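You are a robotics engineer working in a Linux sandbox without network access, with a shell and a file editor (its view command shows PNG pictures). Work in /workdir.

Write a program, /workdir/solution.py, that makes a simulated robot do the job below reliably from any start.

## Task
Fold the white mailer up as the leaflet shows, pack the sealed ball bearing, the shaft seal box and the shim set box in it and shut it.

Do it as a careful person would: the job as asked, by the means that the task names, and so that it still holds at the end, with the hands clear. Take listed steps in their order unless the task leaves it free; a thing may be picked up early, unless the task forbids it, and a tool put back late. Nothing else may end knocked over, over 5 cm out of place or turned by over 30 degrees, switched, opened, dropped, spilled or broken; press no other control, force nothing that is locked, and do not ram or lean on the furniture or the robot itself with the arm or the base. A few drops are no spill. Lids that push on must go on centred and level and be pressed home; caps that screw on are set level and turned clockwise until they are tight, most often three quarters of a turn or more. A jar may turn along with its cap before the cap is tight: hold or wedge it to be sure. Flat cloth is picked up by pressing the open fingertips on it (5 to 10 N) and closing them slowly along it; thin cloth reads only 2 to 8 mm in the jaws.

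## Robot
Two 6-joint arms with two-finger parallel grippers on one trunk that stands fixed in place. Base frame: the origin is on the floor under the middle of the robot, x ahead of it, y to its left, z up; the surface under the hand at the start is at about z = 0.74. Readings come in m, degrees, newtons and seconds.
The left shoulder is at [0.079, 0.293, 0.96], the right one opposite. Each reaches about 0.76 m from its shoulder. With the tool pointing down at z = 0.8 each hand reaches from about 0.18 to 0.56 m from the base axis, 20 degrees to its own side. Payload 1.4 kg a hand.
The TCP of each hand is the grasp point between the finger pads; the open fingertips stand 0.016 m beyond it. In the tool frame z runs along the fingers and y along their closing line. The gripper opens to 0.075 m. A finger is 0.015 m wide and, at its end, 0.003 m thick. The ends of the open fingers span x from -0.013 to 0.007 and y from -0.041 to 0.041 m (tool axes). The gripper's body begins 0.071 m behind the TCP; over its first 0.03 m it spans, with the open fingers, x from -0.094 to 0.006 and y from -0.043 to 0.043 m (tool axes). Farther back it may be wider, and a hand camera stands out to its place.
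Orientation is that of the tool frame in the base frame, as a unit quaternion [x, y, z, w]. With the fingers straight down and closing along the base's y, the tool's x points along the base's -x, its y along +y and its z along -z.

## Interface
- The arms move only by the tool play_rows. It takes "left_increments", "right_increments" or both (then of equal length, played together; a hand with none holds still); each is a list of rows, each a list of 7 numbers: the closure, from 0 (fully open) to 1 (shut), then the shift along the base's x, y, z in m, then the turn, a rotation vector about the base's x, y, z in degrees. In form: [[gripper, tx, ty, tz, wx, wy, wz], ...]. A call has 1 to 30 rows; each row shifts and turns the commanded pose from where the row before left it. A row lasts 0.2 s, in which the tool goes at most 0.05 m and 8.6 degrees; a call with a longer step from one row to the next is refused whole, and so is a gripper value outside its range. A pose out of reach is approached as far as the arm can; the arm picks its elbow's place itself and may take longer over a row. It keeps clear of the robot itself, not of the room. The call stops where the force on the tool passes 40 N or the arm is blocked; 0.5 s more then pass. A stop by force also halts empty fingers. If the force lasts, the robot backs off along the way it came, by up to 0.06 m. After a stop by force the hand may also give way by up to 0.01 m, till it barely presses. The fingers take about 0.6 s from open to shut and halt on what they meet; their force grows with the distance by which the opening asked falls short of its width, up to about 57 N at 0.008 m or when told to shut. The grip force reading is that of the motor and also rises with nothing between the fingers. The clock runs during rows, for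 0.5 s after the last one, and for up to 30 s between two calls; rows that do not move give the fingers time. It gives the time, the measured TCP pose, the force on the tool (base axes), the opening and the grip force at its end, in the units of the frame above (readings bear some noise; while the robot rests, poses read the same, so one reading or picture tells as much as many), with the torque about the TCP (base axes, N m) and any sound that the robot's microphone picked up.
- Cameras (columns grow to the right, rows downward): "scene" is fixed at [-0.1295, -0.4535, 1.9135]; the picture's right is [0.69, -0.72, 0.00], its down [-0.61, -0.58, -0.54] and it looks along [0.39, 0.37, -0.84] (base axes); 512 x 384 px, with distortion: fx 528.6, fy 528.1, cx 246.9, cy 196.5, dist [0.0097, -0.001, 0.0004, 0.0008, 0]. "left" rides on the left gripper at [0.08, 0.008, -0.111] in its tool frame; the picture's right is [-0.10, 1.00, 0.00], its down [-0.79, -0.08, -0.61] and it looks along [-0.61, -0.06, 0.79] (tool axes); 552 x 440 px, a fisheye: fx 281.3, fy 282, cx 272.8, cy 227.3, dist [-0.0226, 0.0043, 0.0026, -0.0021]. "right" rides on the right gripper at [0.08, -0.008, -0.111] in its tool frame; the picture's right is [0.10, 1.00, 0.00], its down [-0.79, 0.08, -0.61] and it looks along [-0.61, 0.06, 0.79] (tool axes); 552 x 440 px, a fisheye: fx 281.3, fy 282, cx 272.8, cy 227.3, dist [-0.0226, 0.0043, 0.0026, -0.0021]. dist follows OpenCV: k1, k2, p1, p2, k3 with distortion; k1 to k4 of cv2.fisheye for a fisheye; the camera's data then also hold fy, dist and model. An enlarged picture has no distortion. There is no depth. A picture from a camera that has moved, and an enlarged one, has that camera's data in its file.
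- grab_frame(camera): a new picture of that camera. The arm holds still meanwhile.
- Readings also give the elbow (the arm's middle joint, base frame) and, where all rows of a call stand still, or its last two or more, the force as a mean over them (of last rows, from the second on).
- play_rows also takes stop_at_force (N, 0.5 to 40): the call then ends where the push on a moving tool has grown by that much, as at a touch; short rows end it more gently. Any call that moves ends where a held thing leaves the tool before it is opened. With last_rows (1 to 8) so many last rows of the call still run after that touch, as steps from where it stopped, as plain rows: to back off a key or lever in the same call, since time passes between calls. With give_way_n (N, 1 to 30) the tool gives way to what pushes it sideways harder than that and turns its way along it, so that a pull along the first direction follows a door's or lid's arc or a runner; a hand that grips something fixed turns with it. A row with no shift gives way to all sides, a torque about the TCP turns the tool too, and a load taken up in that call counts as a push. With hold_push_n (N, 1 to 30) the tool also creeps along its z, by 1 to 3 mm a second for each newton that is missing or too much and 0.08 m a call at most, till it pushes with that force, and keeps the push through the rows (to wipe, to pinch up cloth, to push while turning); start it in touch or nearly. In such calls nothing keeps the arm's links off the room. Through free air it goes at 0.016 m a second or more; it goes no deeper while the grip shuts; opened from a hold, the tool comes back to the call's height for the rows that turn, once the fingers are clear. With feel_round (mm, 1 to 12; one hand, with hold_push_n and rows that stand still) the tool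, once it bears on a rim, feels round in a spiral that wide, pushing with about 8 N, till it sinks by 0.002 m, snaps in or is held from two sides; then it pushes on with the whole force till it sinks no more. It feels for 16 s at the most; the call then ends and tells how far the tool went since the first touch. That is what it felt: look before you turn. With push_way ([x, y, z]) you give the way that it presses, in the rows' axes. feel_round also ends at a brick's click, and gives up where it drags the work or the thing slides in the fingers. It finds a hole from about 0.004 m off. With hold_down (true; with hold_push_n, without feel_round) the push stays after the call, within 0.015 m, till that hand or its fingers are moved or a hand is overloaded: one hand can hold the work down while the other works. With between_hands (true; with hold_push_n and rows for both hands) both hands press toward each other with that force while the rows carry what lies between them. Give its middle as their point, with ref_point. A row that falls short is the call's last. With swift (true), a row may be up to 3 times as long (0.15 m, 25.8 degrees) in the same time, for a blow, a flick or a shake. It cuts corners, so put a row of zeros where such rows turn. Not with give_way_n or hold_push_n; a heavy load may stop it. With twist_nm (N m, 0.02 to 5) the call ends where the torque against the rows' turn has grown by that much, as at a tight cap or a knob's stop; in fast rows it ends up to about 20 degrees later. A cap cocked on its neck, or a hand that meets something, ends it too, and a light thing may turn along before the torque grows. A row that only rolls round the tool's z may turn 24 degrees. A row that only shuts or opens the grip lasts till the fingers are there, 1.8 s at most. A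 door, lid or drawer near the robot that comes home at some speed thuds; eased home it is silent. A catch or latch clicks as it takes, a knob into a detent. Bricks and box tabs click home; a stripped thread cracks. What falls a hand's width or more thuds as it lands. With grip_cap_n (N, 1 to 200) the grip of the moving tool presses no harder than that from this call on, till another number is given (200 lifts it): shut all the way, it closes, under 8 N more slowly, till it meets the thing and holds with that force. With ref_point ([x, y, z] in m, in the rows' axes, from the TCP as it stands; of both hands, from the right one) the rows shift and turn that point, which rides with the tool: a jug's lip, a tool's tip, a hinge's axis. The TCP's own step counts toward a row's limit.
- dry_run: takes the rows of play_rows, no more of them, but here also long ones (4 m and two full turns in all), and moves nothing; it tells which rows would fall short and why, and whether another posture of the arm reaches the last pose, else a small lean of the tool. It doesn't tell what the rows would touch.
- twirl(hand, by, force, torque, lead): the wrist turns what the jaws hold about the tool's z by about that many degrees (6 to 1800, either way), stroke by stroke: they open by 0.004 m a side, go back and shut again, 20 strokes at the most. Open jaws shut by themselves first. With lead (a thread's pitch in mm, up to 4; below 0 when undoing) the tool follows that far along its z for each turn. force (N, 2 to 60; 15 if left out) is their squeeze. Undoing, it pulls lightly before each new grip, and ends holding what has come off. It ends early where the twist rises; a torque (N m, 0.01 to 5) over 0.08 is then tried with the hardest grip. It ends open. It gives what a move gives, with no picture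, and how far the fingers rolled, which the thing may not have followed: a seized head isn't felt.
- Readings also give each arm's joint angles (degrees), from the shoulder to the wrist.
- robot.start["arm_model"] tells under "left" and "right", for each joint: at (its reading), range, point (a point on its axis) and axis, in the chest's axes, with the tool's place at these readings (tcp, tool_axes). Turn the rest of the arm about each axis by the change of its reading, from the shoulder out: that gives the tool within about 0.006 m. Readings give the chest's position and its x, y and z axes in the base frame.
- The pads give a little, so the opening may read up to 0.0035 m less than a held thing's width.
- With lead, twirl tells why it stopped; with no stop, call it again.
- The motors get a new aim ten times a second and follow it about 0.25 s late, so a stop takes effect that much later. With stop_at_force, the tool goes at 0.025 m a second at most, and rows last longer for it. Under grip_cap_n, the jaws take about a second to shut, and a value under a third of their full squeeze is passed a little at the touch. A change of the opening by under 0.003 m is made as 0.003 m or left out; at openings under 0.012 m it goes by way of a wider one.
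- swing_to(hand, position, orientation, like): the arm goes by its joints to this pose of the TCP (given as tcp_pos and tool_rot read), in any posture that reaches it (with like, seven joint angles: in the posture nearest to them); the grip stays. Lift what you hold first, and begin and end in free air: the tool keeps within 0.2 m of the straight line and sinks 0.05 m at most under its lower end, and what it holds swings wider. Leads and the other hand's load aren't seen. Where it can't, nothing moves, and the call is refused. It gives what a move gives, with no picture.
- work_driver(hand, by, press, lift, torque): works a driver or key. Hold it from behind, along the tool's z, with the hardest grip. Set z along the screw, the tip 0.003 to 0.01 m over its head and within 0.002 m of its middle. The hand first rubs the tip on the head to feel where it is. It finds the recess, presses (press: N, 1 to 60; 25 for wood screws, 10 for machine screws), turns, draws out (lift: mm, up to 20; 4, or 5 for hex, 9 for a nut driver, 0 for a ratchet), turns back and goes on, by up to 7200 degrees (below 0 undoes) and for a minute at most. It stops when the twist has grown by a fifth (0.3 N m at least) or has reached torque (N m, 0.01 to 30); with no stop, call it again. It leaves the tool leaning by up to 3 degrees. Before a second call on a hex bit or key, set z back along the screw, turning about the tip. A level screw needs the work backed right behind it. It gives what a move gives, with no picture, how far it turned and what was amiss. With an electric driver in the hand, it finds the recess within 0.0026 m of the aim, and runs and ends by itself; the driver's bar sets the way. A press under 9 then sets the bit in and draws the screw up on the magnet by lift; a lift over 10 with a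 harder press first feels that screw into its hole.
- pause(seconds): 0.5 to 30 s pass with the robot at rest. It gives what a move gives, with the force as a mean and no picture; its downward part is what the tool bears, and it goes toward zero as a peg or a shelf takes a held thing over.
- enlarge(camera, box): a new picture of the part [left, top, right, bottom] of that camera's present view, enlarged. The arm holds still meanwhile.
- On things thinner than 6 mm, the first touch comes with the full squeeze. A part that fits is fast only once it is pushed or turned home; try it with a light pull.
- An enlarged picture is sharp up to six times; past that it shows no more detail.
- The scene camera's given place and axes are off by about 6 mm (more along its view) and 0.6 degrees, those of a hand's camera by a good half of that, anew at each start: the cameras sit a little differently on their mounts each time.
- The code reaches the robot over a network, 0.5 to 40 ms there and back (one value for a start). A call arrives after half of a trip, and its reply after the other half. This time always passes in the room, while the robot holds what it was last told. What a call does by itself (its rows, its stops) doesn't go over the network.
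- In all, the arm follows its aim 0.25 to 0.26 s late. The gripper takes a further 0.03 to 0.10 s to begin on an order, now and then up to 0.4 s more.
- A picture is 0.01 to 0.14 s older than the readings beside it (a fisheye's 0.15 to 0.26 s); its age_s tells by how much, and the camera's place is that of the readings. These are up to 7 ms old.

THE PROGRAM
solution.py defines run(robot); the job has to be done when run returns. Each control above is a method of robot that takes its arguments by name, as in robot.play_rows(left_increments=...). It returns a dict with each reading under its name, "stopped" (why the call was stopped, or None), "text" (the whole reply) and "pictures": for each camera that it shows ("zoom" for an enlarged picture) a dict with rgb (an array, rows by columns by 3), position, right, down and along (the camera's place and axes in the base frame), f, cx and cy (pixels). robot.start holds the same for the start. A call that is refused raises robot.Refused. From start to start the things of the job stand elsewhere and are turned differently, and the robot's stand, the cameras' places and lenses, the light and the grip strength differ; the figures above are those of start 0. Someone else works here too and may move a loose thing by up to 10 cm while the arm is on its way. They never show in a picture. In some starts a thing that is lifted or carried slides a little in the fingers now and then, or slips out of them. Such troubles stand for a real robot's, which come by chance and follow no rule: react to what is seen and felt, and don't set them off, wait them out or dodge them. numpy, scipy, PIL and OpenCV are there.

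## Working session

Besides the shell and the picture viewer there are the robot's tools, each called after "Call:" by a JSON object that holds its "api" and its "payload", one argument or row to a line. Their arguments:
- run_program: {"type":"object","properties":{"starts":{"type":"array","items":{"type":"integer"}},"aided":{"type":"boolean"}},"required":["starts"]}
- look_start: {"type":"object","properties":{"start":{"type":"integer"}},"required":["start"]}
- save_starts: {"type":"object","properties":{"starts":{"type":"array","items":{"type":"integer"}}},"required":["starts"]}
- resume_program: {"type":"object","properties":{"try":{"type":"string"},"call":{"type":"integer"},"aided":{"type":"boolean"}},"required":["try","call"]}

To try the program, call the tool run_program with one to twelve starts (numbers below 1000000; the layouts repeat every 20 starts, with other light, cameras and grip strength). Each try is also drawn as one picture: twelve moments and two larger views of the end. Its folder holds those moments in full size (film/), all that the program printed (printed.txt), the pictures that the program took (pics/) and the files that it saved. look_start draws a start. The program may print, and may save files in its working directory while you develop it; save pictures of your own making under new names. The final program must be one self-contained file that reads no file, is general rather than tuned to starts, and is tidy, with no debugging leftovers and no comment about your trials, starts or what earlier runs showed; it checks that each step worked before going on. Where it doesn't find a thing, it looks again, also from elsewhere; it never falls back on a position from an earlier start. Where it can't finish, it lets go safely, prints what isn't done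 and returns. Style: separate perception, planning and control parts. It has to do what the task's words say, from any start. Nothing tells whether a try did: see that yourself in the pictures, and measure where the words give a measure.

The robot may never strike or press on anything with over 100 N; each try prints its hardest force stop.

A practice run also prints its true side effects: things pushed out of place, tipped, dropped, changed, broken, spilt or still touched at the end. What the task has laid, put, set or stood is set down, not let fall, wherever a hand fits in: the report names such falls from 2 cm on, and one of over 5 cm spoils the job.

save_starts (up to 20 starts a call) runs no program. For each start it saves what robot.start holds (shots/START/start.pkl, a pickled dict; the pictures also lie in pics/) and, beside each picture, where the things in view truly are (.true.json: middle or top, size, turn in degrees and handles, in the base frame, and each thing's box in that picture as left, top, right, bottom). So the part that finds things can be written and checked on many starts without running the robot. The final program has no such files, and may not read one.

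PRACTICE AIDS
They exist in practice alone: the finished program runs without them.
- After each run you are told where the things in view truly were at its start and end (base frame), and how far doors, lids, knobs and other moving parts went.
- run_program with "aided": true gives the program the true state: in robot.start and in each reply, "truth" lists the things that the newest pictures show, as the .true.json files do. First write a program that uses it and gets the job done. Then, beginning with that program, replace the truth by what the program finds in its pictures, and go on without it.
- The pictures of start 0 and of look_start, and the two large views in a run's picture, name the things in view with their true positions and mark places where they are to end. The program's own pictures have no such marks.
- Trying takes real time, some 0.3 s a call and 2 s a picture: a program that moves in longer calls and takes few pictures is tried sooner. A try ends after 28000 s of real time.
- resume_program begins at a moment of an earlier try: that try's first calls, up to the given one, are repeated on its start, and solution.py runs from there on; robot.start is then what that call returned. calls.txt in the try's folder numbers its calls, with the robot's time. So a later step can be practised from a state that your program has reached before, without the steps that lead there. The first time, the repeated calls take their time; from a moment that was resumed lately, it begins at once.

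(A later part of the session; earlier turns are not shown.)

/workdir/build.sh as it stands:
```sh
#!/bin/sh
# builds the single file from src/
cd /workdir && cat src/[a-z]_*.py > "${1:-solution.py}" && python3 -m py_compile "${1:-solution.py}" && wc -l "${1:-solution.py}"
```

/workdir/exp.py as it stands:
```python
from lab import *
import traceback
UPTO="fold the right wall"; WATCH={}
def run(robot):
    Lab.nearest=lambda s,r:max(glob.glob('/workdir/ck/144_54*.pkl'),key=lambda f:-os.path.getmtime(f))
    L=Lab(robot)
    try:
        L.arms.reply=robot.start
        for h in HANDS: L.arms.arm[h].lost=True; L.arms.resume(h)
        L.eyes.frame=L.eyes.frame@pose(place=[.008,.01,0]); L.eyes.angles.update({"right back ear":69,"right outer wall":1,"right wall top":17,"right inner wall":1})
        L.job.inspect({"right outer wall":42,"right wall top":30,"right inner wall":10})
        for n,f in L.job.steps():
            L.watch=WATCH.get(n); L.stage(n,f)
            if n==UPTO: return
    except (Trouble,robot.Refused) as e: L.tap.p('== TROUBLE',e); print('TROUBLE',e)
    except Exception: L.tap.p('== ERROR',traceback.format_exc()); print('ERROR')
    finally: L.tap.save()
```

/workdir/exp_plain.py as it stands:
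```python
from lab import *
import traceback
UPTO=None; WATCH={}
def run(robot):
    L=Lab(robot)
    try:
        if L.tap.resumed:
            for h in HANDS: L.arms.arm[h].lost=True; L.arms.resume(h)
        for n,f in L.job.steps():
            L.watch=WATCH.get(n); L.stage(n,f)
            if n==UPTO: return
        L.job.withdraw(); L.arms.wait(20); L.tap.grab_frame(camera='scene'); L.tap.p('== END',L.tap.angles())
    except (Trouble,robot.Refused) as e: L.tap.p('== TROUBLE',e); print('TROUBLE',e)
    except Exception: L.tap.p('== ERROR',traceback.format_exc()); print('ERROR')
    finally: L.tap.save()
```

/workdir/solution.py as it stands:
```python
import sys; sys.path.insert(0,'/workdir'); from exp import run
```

```bash
cd /workdir && cp exp_plain.py exp.py && ./build.sh && python3 tmp/fuzz.py 0 6 0.0 solution.py 2>&1 | tail -7 | cut -c1-160 && timeout 500 python3 tmp/fuzz.py 20 44 0.06 solution.py 2>&1 | cut -c1-130 | tail -26; cp solution.py solution_088.py; rm -rf src_088; cp -r src src_088; diff solution_082.py solution.py
```

```text
2073 solution.py
3 320 calls 788 s 6
The mailer is packed and shut.
4 321 calls 793 s 6
The mailer is packed and shut.
5 301 calls 742 s 6
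The mailer is packed and shut.
6 302 calls 747 s 6
The mailer is packed and shut.
32 392 calls 900 s 8
The mailer is packed and shut.
33 348 calls 859 s 7
The mailer is packed and shut.
34 390 calls 938 s 9
The mailer is packed and shut.
35 386 calls 925 s 11
The mailer is packed and shut.
36 357 calls 870 s 8
The mailer is packed and shut.
37 383 calls 922 s 8
The mailer is packed and shut.
38 336 calls 847 s 8
The mailer is packed and shut.
39 424 calls 1033 s 11
The mailer is packed and shut.
40 334 calls 829 s 7
The mailer is packed and shut.
41 378 calls 965 s 9
The mailer is packed and shut.
42 408 calls 1001 s 9
The mailer is packed and shut.
43 349 calls 879 s 7
The mailer is packed and shut.
44 360 calls 887 s 7
1507a1508
> EAR_IN = 78  # the least angle at which an ear is clear of the side wall
1840a1842,1844
>     def locked(self, side):
>         return self.eyes.angles[side + " inner wall"] >= 90
> 
1841a1846,1848
>         self.repeat(partial(self.twist_ears, hand), EAR_IN, hand + " front ear", hand + " back ear")
> 
>     def twist_ears(self, hand):
1843c1850,1853
<         self.hold(OTHER[hand], 0, -195, tool(-10), 10)
---
>         if self.locked(OTHER[hand]):
>             self.hold_rim(OTHER[hand], None, HIGH)
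>         else:
>             self.hold(OTHER[hand], 0, -195, tool(-10), 10)
1845c1855
<             if angles[f"{hand} {wall} ear"] >= 72:
---
>             if angles[f"{hand} {wall} ear"] >= EAR_IN:
1874c1884
<         self.inspect({"lid": -61})
---
>         self.inspect({"lid": -61, **({} if self.locked(OTHER[hand]) else {OTHER[hand] + " back ear": 82})})
1885c1895,1897
<         """Rolls a side wall in over its ears and locks it. One that gets away from the fingers is let spring back."""
---
>         """Rolls a side wall in over its ears and locks it. One that gets away from the fingers is let spring back.
> 
>         An ear that has come to stand out over the flat wall would keep it from rising, so it is folded in again first."""
1886a1899,1900
>         if self.eyes.angles[names[0]] < 20:
>             self.fold_ears(hand)
1911c1925
<         first = angles[other + " inner wall"] < 90
---
>         first = not self.locked(other)
2040c2054
<                 *(fold(f"the {side} ears", partial(self.fold_ears, side), 72, side + " front ear", side + " back ear") for side in HANDS[::-1]),
---
>                 *((f"fold the {side} ears", partial(self.fold_ears, side)) for side in HANDS[::-1]),
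```

Call:
{"api": "run_program", "payload": {
  "starts": [146,147,148,149,150,151,152,153,154,155,156,157]
}}

```text
start 146: the program ran to its end; ended at 938 s after 478 calls; force stops 0; side effects: none; picture: runs/088_start146/film.png
truly, at the start (base frame, m): white mailer middle [0.361, -0.029, 0.741], turned -75.0 degrees; sealed ball bearing middle [0.508, 0.228, 0.75], turned -120.0 degrees; white mailer inside top [0.364, -0.028, 0.743], turned -75.0 degrees; shaft seal box middle [0.62, -0.307, 0.749], turned -147.0 degrees; shim set box middle [0.408, -0.376, 0.748], turned 144.0 degrees; white mailer left outer wall middle [0.328, 0.096, 0.741], turned to 0.0 degrees (shut 90.0, open 0.0); white mailer left wall top middle [0.319, 0.13, 0.741], turned to 0.0 degrees (shut 90.0, open 0.0); white mailer right front ear middle [0.303, -0.171, 0.741], turned to -0.0 degrees (shut 90.0, open 0.0); white mailer left inner wall middle [0.31, 0.163, 0.741], turned to 0.0 degrees (shut 90.0, open 0.0); white mailer right wall top middle [0.402, -0.189, 0.741], turned to 0.0 degrees (shut 90.0, open 0.0); white mailer right inner wall middle [0.411, -0.222, 0.741], turned to 0.0 degrees (shut 90.0, open 0.0); white mailer left back ear middle [0.418, 0.112, 0.741], turned to 0.0 degrees (shut 90.0, open 0.0); white mailer left front ear middle [0.241, 0.066, 0.741], turned to -0.0 degrees (shut 90.0, open 0.0); white mailer right outer wall middle [0.393, -0.155, 0.741], turned to 0.0 degrees (shut 90.0, open 0.0); white mailer back wall middle [0.451, -0.006, 0.741], turned to -0.0 degrees (shut 90.0, open 0.0); white mailer front wall middle [0.271, -0.053, 0.741], turned to 0.0 degrees (shut 90.0, open 0.0)
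truly, at the end (base frame, m): head bolt middle [0.345, 0.37, 0.769], turned 90.0 degrees; head bolt middle [0.395, 0.37, 0.769], turned 90.0 degrees; head bolt middle [0.445, 0.37, 0.769], turned 90.0 degrees; head bolt middle [0.495, 0.37, 0.769], turned 90.0 degrees; twin-port head middle [0.37, 0.5, 0.762], turned -90.0 degrees; head bolt middle [0.545, 0.37, 0.769], turned 90.0 degrees; white mailer right wall top middle [0.362, -0.098, 0.805], turned to 90.3 degrees (shut 90.0, open 0.0); white mailer left wall top middle [0.377, 0.092, 0.804], turned to 92.9 degrees (shut 90.0, open 0.0); white mailer right outer wall middle [0.362, -0.101, 0.773], turned to 89.6 degrees (shut 90.0, open 0.0); white mailer right inner wall middle [0.362, -0.094, 0.773], turned to 89.0 degrees (shut 90.0, open 0.0); white mailer left outer wall middle [0.377, 0.095, 0.773], turned to 89.6 degrees (shut 90.0, open 0.0); white mailer left lid wing middle [0.376, 0.084, 0.779], turned to 89.0 degrees (shut 90.0, open 0.0); white mailer left inner wall middle [0.376, 0.088, 0.773], turned to 86.5 degrees (shut 90.0, open 0.0); valve plate middle [0.525, 0.5, 0.749], turned -90.0 degrees; white mailer lid middle [0.369, -0.003, 0.802], turned to 91.0 degrees (shut 90.0, open 0.0); white mailer front wall middle [0.307, 0.002, 0.773], turned to 89.2 degrees (shut 90.0, open 0.0)
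truly, parts that move: white mailer left outer wall turns from 90 (shut) to 0 (open) degrees: 0 at the start, -4.6 to 90.1 on the way, 89.6 at the end; white mailer left wall top turns from 90 (shut) to 0 (open) degrees: 0 at the start, -0.1 to 94 on the way, 92.9 at the end; white mailer right front ear turns from 90 (shut) to 0 (open) degrees: -0 at the start, -29.3 to 152.1 on the way, 89.5 at the end; white mailer left inner wall turns from 90 (shut) to 0 (open) degrees: 0 at the start, 0 to 109 on the way, 86.5 at the end; white mailer right wall top turns from 90 (shut) to 0 (open) degrees: 0 at the start, -0.2 to 98.6 on the way, 90.3 at the end; white mailer right inner wall turns from 90 (shut) to 0 (open) degrees: 0 at the start, -0.3 to 99.2 on the way, 89 at the end; white mailer left back ear turns from 90 (shut) to 0 (open) degrees: 0 at the start, -27.9 to 151.3 on the way, 89.6 at the end; white mailer left front ear turns from 90 (shut) to 0 (open) degrees: -0 at the start, -29.3 to 151.8 on the way, 89.5 at the end
The mailer is packed and shut.

start 147: the program ran to its end; ended at 1005 s after 519 calls; force stops 0; side effects: none; picture: runs/088_start147/film.png
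truly, at the start (base frame, m): white mailer middle [0.388, -0.117, 0.741], turned -69.0 degrees; sealed ball bearing middle [0.595, 0.195, 0.75], turned -72.0 degrees; white mailer inside top [0.391, -0.115, 0.743], turned -69.0 degrees; shaft seal box middle [0.611, -0.249, 0.749], turned -142.0 degrees; shim set box middle [0.545, -0.355, 0.748], turned 13.0 degrees; white mailer left inner wall middle [0.315, 0.068, 0.741], turned to 0.0 degrees (shut 90.0, open 0.0); white mailer left wall top middle [0.327, 0.036, 0.741], turned to 0.0 degrees (shut 90.0, open 0.0); white mailer left outer wall middle [0.34, 0.004, 0.741], turned to 0.0 degrees (shut 90.0, open 0.0); white mailer left back ear middle [0.428, 0.031, 0.741], turned to 0.0 degrees (shut 90.0, open 0.0); white mailer left front ear middle [0.258, -0.037, 0.741], turned to -0.0 degrees (shut 90.0, open 0.0); white mailer right front ear middle [0.347, -0.264, 0.741], turned to -0.0 degrees (shut 90.0, open 0.0); white mailer left lid wing middle [0.52, 0.054, 0.741], turned to 0.0 degrees (shut 90.0, open 0.0); white mailer front wall middle [0.301, -0.151, 0.741], turned to 0.0 degrees (shut 90.0, open 0.0); white mailer back wall middle [0.474, -0.083, 0.741], turned to -0.0 degrees (shut 90.0, open 0.0); white mailer right outer wall middle [0.435, -0.238, 0.741], turned to 0.0 degrees (shut 90.0, open 0.0); white mailer right wall top middle [0.448, -0.27, 0.741], turned to 0.0 degrees (shut 90.0, open 0.0)
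truly, at the end (base frame, m): head bolt middle [0.395, 0.42, 0.769], turned 90.0 degrees; head bolt middle [0.445, 0.42, 0.769], turned 90.0 degrees; head bolt middle [0.495, 0.42, 0.769], turned 90.0 degrees; head bolt middle [0.545, 0.42, 0.769], turned 90.0 degrees; white mailer right wall top middle [0.366, -0.099, 0.804], turned to 92.1 degrees (shut 90.0, open 0.0); twin-port head middle [0.42, 0.55, 0.762], turned -90.0 degrees; white mailer left wall top middle [0.382, 0.091, 0.805], turned to 89.1 degrees (shut 90.0, open 0.0); white mailer right outer wall middle [0.366, -0.102, 0.773], turned to 89.6 degrees (shut 90.0, open 0.0); white mailer right inner wall middle [0.366, -0.095, 0.773], turned to 87.3 degrees (shut 90.0, open 0.0); white mailer left outer wall middle [0.383, 0.094, 0.773], turned to 89.6 degrees (shut 90.0, open 0.0); white mailer left inner wall middle [0.382, 0.087, 0.774], turned to 90.3 degrees (shut 90.0, open 0.0); white mailer left lid wing middle [0.382, 0.083, 0.779], turned to 89.1 degrees (shut 90.0, open 0.0); head bolt middle [0.595, 0.42, 0.769], turned 90.0 degrees; white mailer lid middle [0.374, -0.004, 0.802], turned to 91.0 degrees (shut 90.0, open 0.0); valve plate middle [0.575, 0.55, 0.749], turned -90.0 degrees; white mailer front wall middle [0.313, 0.001, 0.773], turned to 89.2 degrees (shut 90.0, open 0.0)
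truly, parts that move: white mailer left inner wall turns from 90 (shut) to 0 (open) degrees: 0 at the start, 0 to 111 on the way, 90.3 at the end; white mailer left wall top turns from 90 (shut) to 0 (open) degrees: 0 at the start, -0.2 to 94.2 on the way, 89.1 at the end; white mailer left outer wall turns from 90 (shut) to 0 (open) degrees: 0 at the start, -2 to 90.4 on the way, 89.6 at the end; white mailer left back ear turns from 90 (shut) to 0 (open) degrees: 0 at the start, -31.7 to 151 on the way, 89.6 at the end; white mailer left front ear turns from 90 (shut) to 0 (open) degrees: -0 at the start, -27.9 to 152.4 on the way, 89.5 at the end; white mailer right front ear turns from 90 (shut) to 0 (open) degrees: -0 at the start, -27.9 to 151.9 on the way, 89.5 at the end; white mailer left lid wing turns from 90 (shut) to 0 (open) degrees: 0 at the start, -0.4 to 145.9 on the way, 89.1 at the end; white mailer front wall turns from 90 (shut) to 0 (open) degrees: 0 at the start, 0 to 147.1 on the way, 89.2 at the end
The mailer is packed and shut.

start 148: the program ran to its end; ended at 1041 s after 544 calls; force stops 0; side effects: none; picture: runs/088_start148/film.png
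truly, at the start (base frame, m): white mailer middle [0.28, 0.051, 0.741], turned -77.0 degrees; sealed ball bearing middle [0.479, 0.262, 0.75], turned -164.0 degrees; white mailer inside top [0.284, 0.052, 0.743], turned -77.0 degrees; shaft seal box middle [0.55, -0.162, 0.749], turned -28.0 degrees; shim set box middle [0.415, -0.313, 0.748], turned -22.0 degrees; white mailer right front ear middle [0.218, -0.088, 0.741], turned to -0.0 degrees (shut 90.0, open 0.0); white mailer left outer wall middle [0.252, 0.178, 0.741], turned to 0.0 degrees (shut 90.0, open 0.0); white mailer left back ear middle [0.343, 0.191, 0.741], turned to 0.0 degrees (shut 90.0, open 0.0); white mailer right outer wall middle [0.309, -0.075, 0.741], turned to 0.0 degrees (shut 90.0, open 0.0); white mailer right wall top middle [0.316, -0.109, 0.741], turned to 0.0 degrees (shut 90.0, open 0.0); white mailer left wall top middle [0.244, 0.212, 0.741], turned to 0.0 degrees (shut 90.0, open 0.0); white mailer right inner wall middle [0.324, -0.143, 0.741], turned to 0.0 degrees (shut 90.0, open 0.0); white mailer back wall middle [0.371, 0.072, 0.741], turned to -0.0 degrees (shut 90.0, open 0.0); white mailer left inner wall middle [0.236, 0.246, 0.741], turned to 0.0 degrees (shut 90.0, open 0.0); white mailer front wall middle [0.19, 0.031, 0.741], turned to 0.0 degrees (shut 90.0, open 0.0); white mailer left front ear middle [0.164, 0.151, 0.741], turned to -0.0 degrees (shut 90.0, open 0.0)
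truly, at the end (base frame, m): head bolt middle [0.295, 0.47, 0.769], turned 90.0 degrees; head bolt middle [0.345, 0.47, 0.769], turned 90.0 degrees; head bolt middle [0.395, 0.47, 0.769], turned 90.0 degrees; head bolt middle [0.445, 0.47, 0.769], turned 90.0 degrees; head bolt middle [0.495, 0.47, 0.769], turned 90.0 degrees; white mailer right wall top middle [0.343, -0.098, 0.804], turned to 90.6 degrees (shut 90.0, open 0.0); white mailer left wall top middle [0.361, 0.092, 0.804], turned to 91.2 degrees (shut 90.0, open 0.0); white mailer right outer wall middle [0.342, -0.101, 0.773], turned to 89.6 degrees (shut 90.0, open 0.0); white mailer right inner wall middle [0.343, -0.094, 0.773], turned to 88.7 degrees (shut 90.0, open 0.0); white mailer left outer wall middle [0.361, 0.095, 0.773], turned to 89.6 degrees (shut 90.0, open 0.0); white mailer left lid wing middle [0.36, 0.084, 0.779], turned to 89.0 degrees (shut 90.0, open 0.0); white mailer left inner wall middle [0.36, 0.088, 0.773], turned to 88.2 degrees (shut 90.0, open 0.0); twin-port head middle [0.32, 0.6, 0.762], turned -90.0 degrees; valve plate middle [0.475, 0.6, 0.749], turned -90.0 degrees; white mailer lid middle [0.352, -0.003, 0.802], turned to 91.0 degrees (shut 90.0, open 0.0); white mailer front wall middle [0.29, 0.003, 0.773], turned to 89.2 degrees (shut 90.0, open 0.0)
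truly, parts that move: white mailer right front ear turns from 90 (shut) to 0 (open) degrees: -0 at the start, -28 to 151.9 on the way, 89.5 at the end; white mailer left outer wall turns from 90 (shut) to 0 (open) degrees: 0 at the start, -2.8 to 90.4 on the way, 89.6 at the end; white mailer left back ear turns from 90 (shut) to 0 (open) degrees: 0 at the start, -25.6 to 151 on the way, 89.6 at the end; white mailer right outer wall turns from 90 (shut) to 0 (open) degrees: 0 at the start, -0.7 to 90.4 on the way, 89.6 at the end; white mailer right wall top turns from 90 (shut) to 0 (open) degrees: 0 at the start, -0.2 to 98.7 on the way, 90.6 at the end; white mailer left wall top turns from 90 (shut) to 0 (open) degrees: 0 at the start, -0.1 to 98.2 on the way, 91.2 at the end; white mailer right inner wall turns from 90 (shut) to 0 (open) degrees: 0 at the start, 0 to 106.6 on the way, 88.7 at the end; white mailer back wall turns from 90 (shut) to 0 (open) degrees: -0 at the start, -0 to 145.6 on the way, 91.2 at the end
The mailer is packed and shut.

start 149: the program ran to its end; ended at 984 s after 514 calls; force stops 0; side effects: none; picture: runs/088_start149/film.png
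truly, at the start (base frame, m): white mailer middle [0.321, 0.035, 0.741], turned -93.0 degrees; sealed ball bearing middle [0.525, 0.222, 0.75], turned -56.0 degrees; white mailer inside top [0.325, 0.035, 0.743], turned -93.0 degrees; shaft seal box middle [0.441, -0.243, 0.749], turned -121.0 degrees; shim set box middle [0.575, -0.214, 0.748], turned -51.0 degrees; white mailer left outer wall middle [0.328, 0.165, 0.741], turned to 0.0 degrees (shut 90.0, open 0.0); white mailer front wall middle [0.228, 0.04, 0.741], turned to 0.0 degrees (shut 90.0, open 0.0); white mailer right inner wall middle [0.31, -0.163, 0.741], turned to 0.0 degrees (shut 90.0, open 0.0); white mailer left front ear middle [0.236, 0.163, 0.741], turned to -0.0 degrees (shut 90.0, open 0.0); white mailer left wall top middle [0.33, 0.2, 0.741], turned to 0.0 degrees (shut 90.0, open 0.0); white mailer back wall middle [0.414, 0.03, 0.741], turned to -0.0 degrees (shut 90.0, open 0.0); white mailer left back ear middle [0.419, 0.153, 0.741], turned to 0.0 degrees (shut 90.0, open 0.0); white mailer right wall top middle [0.312, -0.129, 0.741], turned to 0.0 degrees (shut 90.0, open 0.0); white mailer right outer wall middle [0.314, -0.094, 0.741], turned to 0.0 degrees (shut 90.0, open 0.0); white mailer left inner wall middle [0.332, 0.234, 0.741], turned to 0.0 degrees (shut 90.0, open 0.0); white mailer right back ear middle [0.406, -0.092, 0.741], turned to 0.0 degrees (shut 90.0, open 0.0)
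truly, at the end (base frame, m): head bolt middle [0.345, 0.47, 0.769], turned 90.0 degrees; head bolt middle [0.395, 0.47, 0.769], turned 90.0 degrees; head bolt middle [0.445, 0.47, 0.769], turned 90.0 degrees; head bolt middle [0.495, 0.47, 0.769], turned 90.0 degrees; white mailer right wall top middle [0.351, -0.093, 0.804], turned to 91.7 degrees (shut 90.0, open 0.0); white mailer left wall top middle [0.374, 0.096, 0.804], turned to 94.7 degrees (shut 90.0, open 0.0); white mailer right outer wall middle [0.351, -0.097, 0.773], turned to 89.6 degrees (shut 90.0, open 0.0); head bolt middle [0.545, 0.47, 0.769], turned 90.0 degrees; white mailer left outer wall middle [0.374, 0.099, 0.773], turned to 89.6 degrees (shut 90.0, open 0.0); white mailer right inner wall middle [0.351, -0.089, 0.773], turned to 87.6 degrees (shut 90.0, open 0.0); white mailer left lid wing middle [0.373, 0.088, 0.779], turned to 89.0 degrees (shut 90.0, open 0.0); white mailer left inner wall middle [0.373, 0.092, 0.773], turned to 84.6 degrees (shut 90.0, open 0.0); twin-port head middle [0.37, 0.6, 0.762], turned -90.0 degrees; white mailer lid middle [0.363, 0.001, 0.802], turned to 91.0 degrees (shut 90.0, open 0.0); white mailer front wall middle [0.301, 0.009, 0.773], turned to 89.2 degrees (shut 90.0, open 0.0); valve plate middle [0.525, 0.6, 0.749], turned -90.0 degrees
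truly, parts that move: white mailer left outer wall turns from 90 (shut) to 0 (open) degrees: 0 at the start, -0.5 to 90.4 on the way, 89.6 at the end; white mailer front wall turns from 90 (shut) to 0 (open) degrees: 0 at the start, 0 to 147.1 on the way, 89.2 at the end; white mailer right inner wall turns from 90 (shut) to 0 (open) degrees: 0 at the start, -0.3 to 107 on the way, 87.6 at the end; white mailer left front ear turns from 90 (shut) to 0 (open) degrees: -0 at the start, -27.9 to 152.8 on the way, 89.5 at the end; white mailer left wall top turns from 90 (shut) to 0 (open) degrees: 0 at the start, -0.2 to 94.8 on the way, 94.7 at the end; white mailer back wall turns from 90 (shut) to 0 (open) degrees: -0 at the start, -0 to 149.5 on the way, 91.2 at the end; white mailer left back ear turns from 90 (shut) to 0 (open) degrees: 0 at the start, -32.6 to 150.9 on the way, 89.6 at the end; white mailer right wall top turns from 90 (shut) to 0 (open) degrees: 0 at the start, -0.2 to 98.3 on the way, 91.7 at the end
The mailer is packed and shut.

start 150: the program ran to its end; ended at 924 s after 482 calls; force stops 0; side effects: none; picture: runs/088_start150/film.png
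truly, at the start (base frame, m): white mailer middle [0.319, -0.076, 0.741], turned -93.0 degrees; sealed ball bearing middle [0.527, 0.22, 0.75], turned 76.0 degrees; white mailer inside top [0.323, -0.076, 0.743], turned -93.0 degrees; shaft seal box middle [0.612, -0.308, 0.749], turned -89.0 degrees; shim set box middle [0.439, -0.317, 0.748], turned -53.0 degrees; white mailer left outer wall middle [0.326, 0.054, 0.741], turned to 0.0 degrees (shut 90.0, open 0.0); white mailer left wall top middle [0.328, 0.089, 0.741], turned to 0.0 degrees (shut 90.0, open 0.0); white mailer left inner wall middle [0.33, 0.123, 0.741], turned to 0.0 degrees (shut 90.0, open 0.0); white mailer left front ear middle [0.234, 0.051, 0.741], turned to -0.0 degrees (shut 90.0, open 0.0); white mailer left back ear middle [0.417, 0.042, 0.741], turned to 0.0 degrees (shut 90.0, open 0.0); white mailer front wall middle [0.227, -0.071, 0.741], turned to 0.0 degrees (shut 90.0, open 0.0); white mailer back wall middle [0.412, -0.08, 0.741], turned to -0.0 degrees (shut 90.0, open 0.0); white mailer left lid wing middle [0.51, 0.025, 0.741], turned to 0.0 degrees (shut 90.0, open 0.0); white mailer lid middle [0.504, -0.085, 0.741], turned to -0.0 degrees (shut 90.0, open 0.0); white mailer right outer wall middle [0.313, -0.205, 0.741], turned to 0.0 degrees (shut 90.0, open 0.0); white mailer right front ear middle [0.222, -0.193, 0.741], turned to -0.0 degrees (shut 90.0, open 0.0)
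truly, at the end (base frame, m): head bolt middle [0.345, 0.42, 0.769], turned 90.0 degrees; head bolt middle [0.395, 0.42, 0.769], turned 90.0 degrees; head bolt middle [0.445, 0.42, 0.769], turned 90.0 degrees; head bolt middle [0.495, 0.42, 0.769], turned 90.0 degrees; white mailer right wall top middle [0.346, -0.099, 0.804], turned to 91.7 degrees (shut 90.0, open 0.0); twin-port head middle [0.37, 0.55, 0.762], turned -90.0 degrees; white mailer left wall top middle [0.361, 0.091, 0.804], turned to 93.0 degrees (shut 90.0, open 0.0); head bolt middle [0.545, 0.42, 0.769], turned 90.0 degrees; white mailer right outer wall middle [0.346, -0.102, 0.773], turned to 89.6 degrees (shut 90.0, open 0.0); white mailer right inner wall middle [0.347, -0.095, 0.773], turned to 87.6 degrees (shut 90.0, open 0.0); white mailer left outer wall middle [0.361, 0.095, 0.773], turned to 89.6 degrees (shut 90.0, open 0.0); white mailer left lid wing middle [0.361, 0.083, 0.779], turned to 89.0 degrees (shut 90.0, open 0.0); white mailer left inner wall middle [0.361, 0.087, 0.773], turned to 86.3 degrees (shut 90.0, open 0.0); valve plate middle [0.525, 0.55, 0.749], turned -90.0 degrees; white mailer lid middle [0.354, -0.004, 0.802], turned to 91.0 degrees (shut 90.0, open 0.0); white mailer front wall middle [0.292, 0.001, 0.773], turned to 89.2 degrees (shut 90.0, open 0.0)
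truly, parts that move: white mailer left outer wall turns from 90 (shut) to 0 (open) degrees: 0 at the start, -0.7 to 90.4 on the way, 89.6 at the end; white mailer left wall top turns from 90 (shut) to 0 (open) degrees: 0 at the start, -0.2 to 94.1 on the way, 93 at the end; white mailer left inner wall turns from 90 (shut) to 0 (open) degrees: 0 at the start, 0 to 109.5 on the way, 86.3 at the end; white mailer left front ear turns from 90 (shut) to 0 (open) degrees: -0 at the start, -28.2 to 152.2 on the way, 89.5 at the end; white mailer left back ear turns from 90 (shut) to 0 (open) degrees: 0 at the start, -27.9 to 150.2 on the way, 89.6 at the end; white mailer front wall turns from 90 (shut) to 0 (open) degrees: 0 at the start, 0 to 147.2 on the way, 89.2 at the end; white mailer back wall turns from 90 (shut) to 0 (open) degrees: -0 at the start, -0 to 147 on the way, 91.2 at the end; white mailer left lid wing turns from 90 (shut) to 0 (open) degrees: 0 at the start, 0 to 146.2 on the way, 89 at the end
The mailer is packed and shut.

start 151: the program ran to its end; ended at 974 s after 486 calls; force stops 0; side effects: none; picture: runs/088_start151/film.png
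truly, at the start (base frame, m): white mailer middle [0.331, -0.001, 0.741], turned -90.0 degrees; sealed ball bearing middle [0.477, 0.334, 0.75], turned -121.0 degrees; white mailer inside top [0.335, -0.001, 0.743], turned -90.0 degrees; shaft seal box middle [0.584, -0.193, 0.749], turned -78.0 degrees; shim set box middle [0.42, -0.291, 0.748], turned 17.0 degrees; white mailer left outer wall middle [0.331, 0.129, 0.741], turned to 0.0 degrees (shut 90.0, open 0.0); white mailer left wall top middle [0.331, 0.164, 0.741], turned to 0.0 degrees (shut 90.0, open 0.0); white mailer left front ear middle [0.24, 0.122, 0.741], turned to -0.0 degrees (shut 90.0, open 0.0); white mailer left inner wall middle [0.332, 0.198, 0.741], turned to 0.0 degrees (shut 90.0, open 0.0); white mailer left back ear middle [0.423, 0.121, 0.741], turned to 0.0 degrees (shut 90.0, open 0.0); white mailer front wall middle [0.238, -0.001, 0.741], turned to 0.0 degrees (shut 90.0, open 0.0); white mailer back wall middle [0.424, -0.001, 0.741], turned to -0.0 degrees (shut 90.0, open 0.0); white mailer left lid wing middle [0.517, 0.109, 0.741], turned to 0.0 degrees (shut 90.0, open 0.0); white mailer lid middle [0.516, -0.001, 0.741], turned to -0.0 degrees (shut 90.0, open 0.0); white mailer right outer wall middle [0.331, -0.131, 0.741], turned to 0.0 degrees (shut 90.0, open 0.0); white mailer right front ear middle [0.239, -0.123, 0.741], turned to -0.0 degrees (shut 90.0, open 0.0)
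truly, at the end (base frame, m): head bolt middle [0.345, 0.47, 0.769], turned 90.0 degrees; head bolt middle [0.295, 0.47, 0.769], turned 90.0 degrees; head bolt middle [0.395, 0.47, 0.769], turned 90.0 degrees; head bolt middle [0.445, 0.47, 0.769], turned 90.0 degrees; head bolt middle [0.495, 0.47, 0.769], turned 90.0 degrees; white mailer right wall top middle [0.359, -0.101, 0.805], turned to 89.4 degrees (shut 90.0, open 0.0); white mailer left wall top middle [0.375, 0.088, 0.804], turned to 92.5 degrees (shut 90.0, open 0.0); white mailer right outer wall middle [0.359, -0.105, 0.773], turned to 89.6 degrees (shut 90.0, open 0.0); white mailer right inner wall middle [0.359, -0.097, 0.774], turned to 89.9 degrees (shut 90.0, open 0.0); white mailer left outer wall middle [0.375, 0.092, 0.773], turned to 89.6 degrees (shut 90.0, open 0.0); white mailer left lid wing middle [0.374, 0.081, 0.779], turned to 89.0 degrees (shut 90.0, open 0.0); white mailer left inner wall middle [0.374, 0.085, 0.773], turned to 86.8 degrees (shut 90.0, open 0.0); twin-port head middle [0.32, 0.6, 0.762], turned -90.0 degrees; valve plate middle [0.475, 0.6, 0.749], turned -90.0 degrees; white mailer lid middle [0.367, -0.006, 0.802], turned to 91.0 degrees (shut 90.0, open 0.0); white mailer front wall middle [0.305, -0.001, 0.773], turned to 89.2 degrees (shut 90.0, open 0.0)
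truly, parts that move: white mailer left outer wall turns from 90 (shut) to 0 (open) degrees: 0 at the start, -5.6 to 90.7 on the way, 89.6 at the end; white mailer left wall top turns from 90 (shut) to 0 (open) degrees: 0 at the start, -0.2 to 94.9 on the way, 92.5 at the end; white mailer left front ear turns from 90 (shut) to 0 (open) degrees: -0 at the start, -27.9 to 151.7 on the way, 89.5 at the end; white mailer left inner wall turns from 90 (shut) to 0 (open) degrees: 0 at the start, 0 to 107.8 on the way, 86.8 at the end; white mailer left back ear turns from 90 (shut) to 0 (open) degrees: 0 at the start, -32 to 150.7 on the way, 89.6 at the end; white mailer front wall turns from 90 (shut) to 0 (open) degrees: 0 at the start, 0 to 147.1 on the way, 89.2 at the end; white mailer back wall turns from 90 (shut) to 0 (open) degrees: -0 at the start, -0 to 148.5 on the way, 91.2 at the end; white mailer left lid wing turns from 90 (shut) to 0 (open) degrees: 0 at the start, 0 to 145.9 on the way, 89 at the end
The mailer is packed and shut.

start 152: the program ran to its end; ended at 991 s after 509 calls; force stops 0; side effects: none; picture: runs/088_start152/film.png
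truly, at the start (base frame, m): white mailer middle [0.332, -0.022, 0.741], turned -111.0 degrees; sealed ball bearing middle [0.532, 0.173, 0.75], turned 154.0 degrees; white mailer inside top [0.336, -0.023, 0.743], turned -111.0 degrees; shaft seal box middle [0.5, -0.274, 0.749], turned -165.0 degrees; shim set box middle [0.411, -0.342, 0.748], turned 40.0 degrees; white mailer front wall middle [0.245, 0.011, 0.741], turned to 0.0 degrees (shut 90.0, open 0.0); white mailer left front ear middle [0.29, 0.125, 0.741], turned to -0.0 degrees (shut 90.0, open 0.0); white mailer right inner wall middle [0.261, -0.208, 0.741], turned to 0.0 degrees (shut 90.0, open 0.0); white mailer right wall top middle [0.273, -0.176, 0.741], turned to 0.0 degrees (shut 90.0, open 0.0); white mailer right back ear middle [0.374, -0.169, 0.741], turned to 0.0 degrees (shut 90.0, open 0.0); white mailer right outer wall middle [0.286, -0.143, 0.741], turned to 0.0 degrees (shut 90.0, open 0.0); white mailer left outer wall middle [0.378, 0.1, 0.741], turned to 0.0 degrees (shut 90.0, open 0.0); white mailer left wall top middle [0.39, 0.132, 0.741], turned to 0.0 degrees (shut 90.0, open 0.0); white mailer right front ear middle [0.203, -0.104, 0.741], turned to -0.0 degrees (shut 90.0, open 0.0); white mailer right lid wing middle [0.466, -0.191, 0.741], turned to 0.0 degrees (shut 90.0, open 0.0); white mailer left inner wall middle [0.403, 0.164, 0.741], turned to 0.0 degrees (shut 90.0, open 0.0)
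truly, at the end (base frame, m): head bolt middle [0.345, 0.42, 0.769], turned 90.0 degrees; head bolt middle [0.395, 0.42, 0.769], turned 90.0 degrees; twin-port head middle [0.37, 0.55, 0.762], turned -90.0 degrees; white mailer right wall top middle [0.354, -0.097, 0.804], turned to 92.7 degrees (shut 90.0, open 0.0); white mailer left wall top middle [0.363, 0.093, 0.804], turned to 94.3 degrees (shut 90.0, open 0.0); white mailer right outer wall middle [0.353, -0.1, 0.773], turned to 89.6 degrees (shut 90.0, open 0.0); white mailer left outer wall middle [0.363, 0.097, 0.773], turned to 89.6 degrees (shut 90.0, open 0.0); white mailer right inner wall middle [0.354, -0.093, 0.773], turned to 86.6 degrees (shut 90.0, open 0.0); white mailer left lid wing middle [0.363, 0.086, 0.779], turned to 89.0 degrees (shut 90.0, open 0.0); white mailer left inner wall middle [0.363, 0.09, 0.773], turned to 85.0 degrees (shut 90.0, open 0.0); white mailer lid middle [0.359, -0.002, 0.802], turned to 91.0 degrees (shut 90.0, open 0.0); white mailer front wall middle [0.297, 0.001, 0.773], turned to 89.2 degrees (shut 90.0, open 0.0); white mailer back wall middle [0.419, -0.005, 0.773], turned to 91.2 degrees (shut 90.0, open 0.0)
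truly, parts that move: white mailer front wall turns from 90 (shut) to 0 (open) degrees: 0 at the start, 0 to 147.6 on the way, 89.2 at the end; white mailer left front ear turns from 90 (shut) to 0 (open) degrees: -0 at the start, -29.5 to 152.2 on the way, 89.5 at the end; white mailer right inner wall turns from 90 (shut) to 0 (open) degrees: 0 at the start, -1.6 to 110.1 on the way, 86.6 at the end; white mailer right wall top turns from 90 (shut) to 0 (open) degrees: 0 at the start, -0.1 to 98.7 on the way, 92.7 at the end; white mailer right back ear turns from 90 (shut) to 0 (open) degrees: 0 at the start, -27.9 to 151 on the way, 89.6 at the end; white mailer right outer wall turns from 90 (shut) to 0 (open) degrees: 0 at the start, -7.1 to 90.4 on the way, 89.6 at the end; white mailer left outer wall turns from 90 (shut) to 0 (open) degrees: 0 at the start, -1.1 to 90.4 on the way, 89.6 at the end; white mailer left wall top turns from 90 (shut) to 0 (open) degrees: 0 at the start, -0.2 to 94.5 on the way, 94.3 at the end
The mailer is packed and shut.

start 153: the program ran to its end; ended at 998 s after 515 calls; force stops 0; side effects: none; picture: runs/088_start153/film.png
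truly, at the start (base frame, m): white mailer middle [0.401, 0.063, 0.741], turned -73.0 degrees; sealed ball bearing middle [0.425, 0.316, 0.75], turned -162.0 degrees; white mailer inside top [0.405, 0.064, 0.743], turned -73.0 degrees; shaft seal box middle [0.578, -0.134, 0.749], turned -63.0 degrees; shim set box middle [0.527, -0.282, 0.748], turned -116.0 degrees; white mailer left front ear middle [0.278, 0.154, 0.741], turned to -0.0 degrees (shut 90.0, open 0.0); white mailer left outer wall middle [0.364, 0.188, 0.741], turned to 0.0 degrees (shut 90.0, open 0.0); white mailer left wall top middle [0.354, 0.221, 0.741], turned to 0.0 degrees (shut 90.0, open 0.0); white mailer left inner wall middle [0.344, 0.254, 0.741], turned to 0.0 degrees (shut 90.0, open 0.0); white mailer right front ear middle [0.349, -0.081, 0.741], turned to -0.0 degrees (shut 90.0, open 0.0); white mailer front wall middle [0.313, 0.036, 0.741], turned to 0.0 degrees (shut 90.0, open 0.0); white mailer left back ear middle [0.454, 0.207, 0.741], turned to 0.0 degrees (shut 90.0, open 0.0); white mailer right outer wall middle [0.439, -0.061, 0.741], turned to 0.0 degrees (shut 90.0, open 0.0); white mailer back wall middle [0.491, 0.09, 0.741], turned to -0.0 degrees (shut 90.0, open 0.0); white mailer right wall top middle [0.449, -0.095, 0.741], turned to 0.0 degrees (shut 90.0, open 0.0); white mailer right inner wall middle [0.459, -0.127, 0.741], turned to 0.0 degrees (shut 90.0, open 0.0)
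truly, at the end (base frame, m): head bolt middle [0.395, 0.47, 0.769], turned 90.0 degrees; head bolt middle [0.445, 0.47, 0.769], turned 90.0 degrees; head bolt middle [0.495, 0.47, 0.769], turned 90.0 degrees; white mailer right wall top middle [0.363, -0.095, 0.804], turned to 93.0 degrees (shut 90.0, open 0.0); white mailer left wall top middle [0.376, 0.095, 0.805], turned to 90.1 degrees (shut 90.0, open 0.0); head bolt middle [0.545, 0.47, 0.769], turned 90.0 degrees; white mailer right outer wall middle [0.363, -0.098, 0.773], turned to 89.6 degrees (shut 90.0, open 0.0); white mailer left outer wall middle [0.376, 0.098, 0.773], turned to 89.6 degrees (shut 90.0, open 0.0); white mailer right inner wall middle [0.363, -0.091, 0.773], turned to 86.3 degrees (shut 90.0, open 0.0); white mailer left lid wing middle [0.376, 0.087, 0.779], turned to 89.1 degrees (shut 90.0, open 0.0); white mailer left inner wall middle [0.376, 0.091, 0.773], turned to 89.3 degrees (shut 90.0, open 0.0); twin-port head middle [0.42, 0.6, 0.762], turned -90.0 degrees; head bolt middle [0.595, 0.47, 0.769], turned 90.0 degrees; white mailer lid middle [0.37, 0.0, 0.802], turned to 91.0 degrees (shut 90.0, open 0.0); white mailer front wall middle [0.308, 0.004, 0.773], turned to 89.2 degrees (shut 90.0, open 0.0); white mailer back wall middle [0.43, -0.004, 0.773], turned to 91.2 degrees (shut 90.0, open 0.0)
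truly, parts that move: white mailer left front ear turns from 90 (shut) to 0 (open) degrees: -0 at the start, -34 to 152.2 on the way, 89.5 at the end; white mailer left outer wall turns from 90 (shut) to 0 (open) degrees: 0 at the start, -4.5 to 90.2 on the way, 89.6 at the end; white mailer left wall top turns from 90 (shut) to 0 (open) degrees: 0 at the start, -0.2 to 92.7 on the way, 90.1 at the end; white mailer left inner wall turns from 90 (shut) to 0 (open) degrees: 0 at the start, 0 to 110.1 on the way, 89.3 at the end; white mailer right front ear turns from 90 (shut) to 0 (open) degrees: -0 at the start, -34 to 152.3 on the way, 89.5 at the end; white mailer front wall turns from 90 (shut) to 0 (open) degrees: 0 at the start, 0 to 148.5 on the way, 89.2 at the end; white mailer left back ear turns from 90 (shut) to 0 (open) degrees: 0 at the start, -21.9 to 150.3 on the way, 89.6 at the end; white mailer right outer wall turns from 90 (shut) to 0 (open) degrees: 0 at the start, -4.6 to 90.4 on the way, 89.6 at the end
The mailer is packed and shut.

start 154: the program ran to its end; ended at 971 s after 499 calls; force stops 0; side effects: none; picture: runs/088_start154/film.png
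truly, at the start (base frame, m): white mailer middle [0.28, -0.091, 0.741], turned -120.0 degrees; sealed ball bearing middle [0.501, 0.244, 0.75], turned -80.0 degrees; white mailer inside top [0.284, -0.093, 0.743], turned -120.0 degrees; shaft seal box middle [0.474, -0.354, 0.749], turned 36.0 degrees; shim set box middle [0.283, -0.357, 0.748], turned -31.0 degrees; white mailer left front ear middle [0.261, 0.061, 0.741], turned to -0.0 degrees (shut 90.0, open 0.0); white mailer left outer wall middle [0.345, 0.022, 0.741], turned to 0.0 degrees (shut 90.0, open 0.0); white mailer left wall top middle [0.362, 0.052, 0.741], turned to 0.0 degrees (shut 90.0, open 0.0); white mailer front wall middle [0.2, -0.045, 0.741], turned to 0.0 degrees (shut 90.0, open 0.0); white mailer left inner wall middle [0.379, 0.082, 0.741], turned to 0.0 degrees (shut 90.0, open 0.0); white mailer left back ear middle [0.42, -0.03, 0.741], turned to 0.0 degrees (shut 90.0, open 0.0); white mailer back wall middle [0.361, -0.137, 0.741], turned to -0.0 degrees (shut 90.0, open 0.0); white mailer right back ear middle [0.299, -0.243, 0.741], turned to 0.0 degrees (shut 90.0, open 0.0); white mailer right wall top middle [0.198, -0.234, 0.741], turned to 0.0 degrees (shut 90.0, open 0.0); white mailer right inner wall middle [0.181, -0.264, 0.741], turned to 0.0 degrees (shut 90.0, open 0.0); white mailer right outer wall middle [0.215, -0.204, 0.741], turned to 0.0 degrees (shut 90.0, open 0.0)
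truly, at the end (base frame, m): head bolt middle [0.345, 0.42, 0.769], turned 90.0 degrees; head bolt middle [0.295, 0.42, 0.769], turned 90.0 degrees; head bolt middle [0.395, 0.42, 0.769], turned 90.0 degrees; head bolt middle [0.445, 0.42, 0.769], turned 90.0 degrees; head bolt middle [0.495, 0.42, 0.769], turned 90.0 degrees; twin-port head middle [0.32, 0.55, 0.762], turned -90.0 degrees; white mailer right wall top middle [0.361, -0.098, 0.804], turned to 92.4 degrees (shut 90.0, open 0.0); white mailer left wall top middle [0.379, 0.091, 0.804], turned to 90.8 degrees (shut 90.0, open 0.0); white mailer right outer wall middle [0.361, -0.102, 0.773], turned to 89.6 degrees (shut 90.0, open 0.0); white mailer right inner wall middle [0.361, -0.094, 0.773], turned to 87.0 degrees (shut 90.0, open 0.0); white mailer left outer wall middle [0.38, 0.095, 0.773], turned to 89.6 degrees (shut 90.0, open 0.0); white mailer left lid wing middle [0.379, 0.083, 0.779], turned to 89.1 degrees (shut 90.0, open 0.0); white mailer left inner wall middle [0.379, 0.087, 0.773], turned to 88.5 degrees (shut 90.0, open 0.0); valve plate middle [0.475, 0.55, 0.749], turned -90.0 degrees; white mailer lid middle [0.371, -0.004, 0.802], turned to 91.0 degrees (shut 90.0, open 0.0); white mailer front wall middle [0.309, 0.002, 0.773], turned to 89.2 degrees (shut 90.0, open 0.0)
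truly, parts that move: white mailer left front ear turns from 90 (shut) to 0 (open) degrees: -0 at the start, -28.5 to 151.7 on the way, 89.5 at the end; white mailer left outer wall turns from 90 (shut) to 0 (open) degrees: 0 at the start, -0.8 to 90.4 on the way, 89.6 at the end; white mailer left wall top turns from 90 (shut) to 0 (open) degrees: 0 at the start, -0.2 to 96 on the way, 90.8 at the end; white mailer front wall turns from 90 (shut) to 0 (open) degrees: 0 at the start, 0 to 147.3 on the way, 89.2 at the end; white mailer left inner wall turns from 90 (shut) to 0 (open) degrees: 0 at the start, -1.6 to 110.9 on the way, 88.5 at the end; white mailer left back ear turns from 90 (shut) to 0 (open) degrees: 0 at the start, -32.2 to 151.2 on the way, 89.5 at the end; white mailer back wall turns from 90 (shut) to 0 (open) degrees: -0 at the start, -0 to 148.3 on the way, 91.2 at the end; white mailer right back ear turns from 90 (shut) to 0 (open) degrees: 0 at the start, -33.2 to 151.1 on the way, 89.6 at the end
The mailer is packed and shut.

start 155: the program ran to its end; ended at 969 s after 510 calls; force stops 0; side effects: none; picture: runs/088_start155/film.png
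truly, at the start (base frame, m): white mailer middle [0.361, 0.077, 0.741], turned -105.0 degrees; sealed ball bearing middle [0.613, 0.277, 0.75], turned 31.0 degrees; white mailer inside top [0.365, 0.076, 0.743], turned -105.0 degrees; shaft seal box middle [0.628, -0.179, 0.749], turned -47.0 degrees; shim set box middle [0.489, -0.21, 0.748], turned -105.0 degrees; white mailer left front ear middle [0.305, 0.219, 0.741], turned to -0.0 degrees (shut 90.0, open 0.0); white mailer front wall middle [0.272, 0.101, 0.741], turned to 0.0 degrees (shut 90.0, open 0.0); white mailer left outer wall middle [0.395, 0.202, 0.741], turned to 0.0 degrees (shut 90.0, open 0.0); white mailer left wall top middle [0.404, 0.236, 0.741], turned to 0.0 degrees (shut 90.0, open 0.0); white mailer left inner wall middle [0.413, 0.269, 0.741], turned to 0.0 degrees (shut 90.0, open 0.0); white mailer left back ear middle [0.482, 0.171, 0.741], turned to 0.0 degrees (shut 90.0, open 0.0); white mailer right front ear middle [0.241, -0.018, 0.741], turned to -0.0 degrees (shut 90.0, open 0.0); white mailer back wall middle [0.451, 0.052, 0.741], turned to -0.0 degrees (shut 90.0, open 0.0); white mailer right outer wall middle [0.327, -0.049, 0.741], turned to 0.0 degrees (shut 90.0, open 0.0); white mailer right wall top middle [0.318, -0.083, 0.741], turned to 0.0 degrees (shut 90.0, open 0.0); white mailer right back ear middle [0.418, -0.066, 0.741], turned to 0.0 degrees (shut 90.0, open 0.0)
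truly, at the end (base frame, m): head bolt middle [0.345, 0.52, 0.769], turned 90.0 degrees; head bolt middle [0.395, 0.52, 0.769], turned 90.0 degrees; head bolt middle [0.445, 0.52, 0.769], turned 90.0 degrees; white mailer right wall top middle [0.355, -0.096, 0.805], turned to 89.7 degrees (shut 90.0, open 0.0); white mailer left wall top middle [0.372, 0.094, 0.804], turned to 92.3 degrees (shut 90.0, open 0.0); head bolt middle [0.495, 0.52, 0.769], turned 90.0 degrees; white mailer right outer wall middle [0.355, -0.099, 0.773], turned to 89.6 degrees (shut 90.0, open 0.0); white mailer right inner wall middle [0.355, -0.092, 0.774], turned to 89.7 degrees (shut 90.0, open 0.0); white mailer left outer wall middle [0.373, 0.097, 0.773], turned to 89.6 degrees (shut 90.0, open 0.0); white mailer left lid wing middle [0.372, 0.086, 0.779], turned to 89.0 degrees (shut 90.0, open 0.0); white mailer left inner wall middle [0.372, 0.09, 0.773], turned to 87.0 degrees (shut 90.0, open 0.0); head bolt middle [0.545, 0.52, 0.769], turned 90.0 degrees; twin-port head middle [0.37, 0.65, 0.762], turned -90.0 degrees; white mailer lid middle [0.364, -0.001, 0.802], turned to 91.0 degrees (shut 90.0, open 0.0); white mailer front wall middle [0.302, 0.005, 0.773], turned to 89.2 degrees (shut 90.0, open 0.0); white mailer back wall middle [0.424, -0.007, 0.773], turned to 91.2 degrees (shut 90.0, open 0.0)
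truly, parts that move: white mailer left front ear turns from 90 (shut) to 0 (open) degrees: -0 at the start, -42.4 to 152 on the way, 89.5 at the end; white mailer front wall turns from 90 (shut) to 0 (open) degrees: 0 at the start, 0 to 150.8 on the way, 89.2 at the end; white mailer left outer wall turns from 90 (shut) to 0 (open) degrees: 0 at the start, -7.2 to 90.4 on the way, 89.6 at the end; white mailer left wall top turns from 90 (shut) to 0 (open) degrees: 0 at the start, -0.2 to 93.2 on the way, 92.3 at the end; white mailer left inner wall turns from 90 (shut) to 0 (open) degrees: 0 at the start, 0 to 110.4 on the way, 87 at the end; white mailer left back ear turns from 90 (shut) to 0 (open) degrees: 0 at the start, -32.4 to 151.1 on the way, 89.6 at the end; white mailer right front ear turns from 90 (shut) to 0 (open) degrees: -0 at the start, -42.4 to 151.6 on the way, 89.5 at the end; white mailer back wall turns from 90 (shut) to 0 (open) degrees: -0 at the start, -0 to 149.4 on the way, 91.2 at the end
The mailer is packed and shut.

start 156: the program ran to its end; ended at 1036 s after 543 calls; force stops 0; side effects: none; picture: runs/088_start156/film.png
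truly, at the start (base frame, m): white mailer middle [0.253, -0.181, 0.741], turned -74.0 degrees; sealed ball bearing middle [0.459, 0.16, 0.75], turned -1.0 degrees; white mailer inside top [0.257, -0.18, 0.743], turned -74.0 degrees; shaft seal box middle [0.543, -0.379, 0.749], turned -149.0 degrees; shim set box middle [0.453, -0.371, 0.748], turned -111.0 degrees; white mailer left back ear middle [0.307, -0.038, 0.741], turned to 0.0 degrees (shut 90.0, open 0.0); white mailer left wall top middle [0.208, -0.023, 0.741], turned to 0.0 degrees (shut 90.0, open 0.0); white mailer left outer wall middle [0.217, -0.056, 0.741], turned to 0.0 degrees (shut 90.0, open 0.0); white mailer left inner wall middle [0.198, 0.01, 0.741], turned to 0.0 degrees (shut 90.0, open 0.0); white mailer left lid wing middle [0.401, -0.024, 0.741], turned to 0.0 degrees (shut 90.0, open 0.0); white mailer left front ear middle [0.131, -0.089, 0.741], turned to -0.0 degrees (shut 90.0, open 0.0); white mailer back wall middle [0.343, -0.155, 0.741], turned to -0.0 degrees (shut 90.0, open 0.0); white mailer right inner wall middle [0.308, -0.372, 0.741], turned to 0.0 degrees (shut 90.0, open 0.0); white mailer right wall top middle [0.299, -0.34, 0.741], turned to 0.0 degrees (shut 90.0, open 0.0); white mailer lid middle [0.43, -0.13, 0.741], turned to -0.0 degrees (shut 90.0, open 0.0); white mailer right outer wall middle [0.289, -0.306, 0.741], turned to 0.0 degrees (shut 90.0, open 0.0)
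truly, at the end (base frame, m): head bolt middle [0.295, 0.37, 0.769], turned 90.0 degrees; head bolt middle [0.345, 0.37, 0.769], turned 90.0 degrees; head bolt middle [0.395, 0.37, 0.769], turned 90.0 degrees; head bolt middle [0.445, 0.37, 0.769], turned 90.0 degrees; twin-port head middle [0.32, 0.5, 0.762], turned -90.0 degrees; white mailer right wall top middle [0.34, -0.1, 0.804], turned to 92.1 degrees (shut 90.0, open 0.0); white mailer left wall top middle [0.353, 0.09, 0.804], turned to 93.1 degrees (shut 90.0, open 0.0); white mailer right outer wall middle [0.34, -0.103, 0.773], turned to 89.6 degrees (shut 90.0, open 0.0); valve plate middle [0.475, 0.5, 0.749], turned -90.0 degrees; white mailer right inner wall middle [0.34, -0.096, 0.773], turned to 87.2 degrees (shut 90.0, open 0.0); white mailer left outer wall middle [0.353, 0.094, 0.773], turned to 89.6 degrees (shut 90.0, open 0.0); white mailer left lid wing middle [0.353, 0.083, 0.779], turned to 89.0 degrees (shut 90.0, open 0.0); white mailer left inner wall middle [0.353, 0.087, 0.773], turned to 86.3 degrees (shut 90.0, open 0.0); white mailer lid middle [0.347, -0.005, 0.802], turned to 91.0 degrees (shut 90.0, open 0.0); white mailer front wall middle [0.285, 0.0, 0.773], turned to 89.2 degrees (shut 90.0, open 0.0); white mailer back wall middle [0.407, -0.009, 0.773], turned to 91.2 degrees (shut 90.0, open 0.0)
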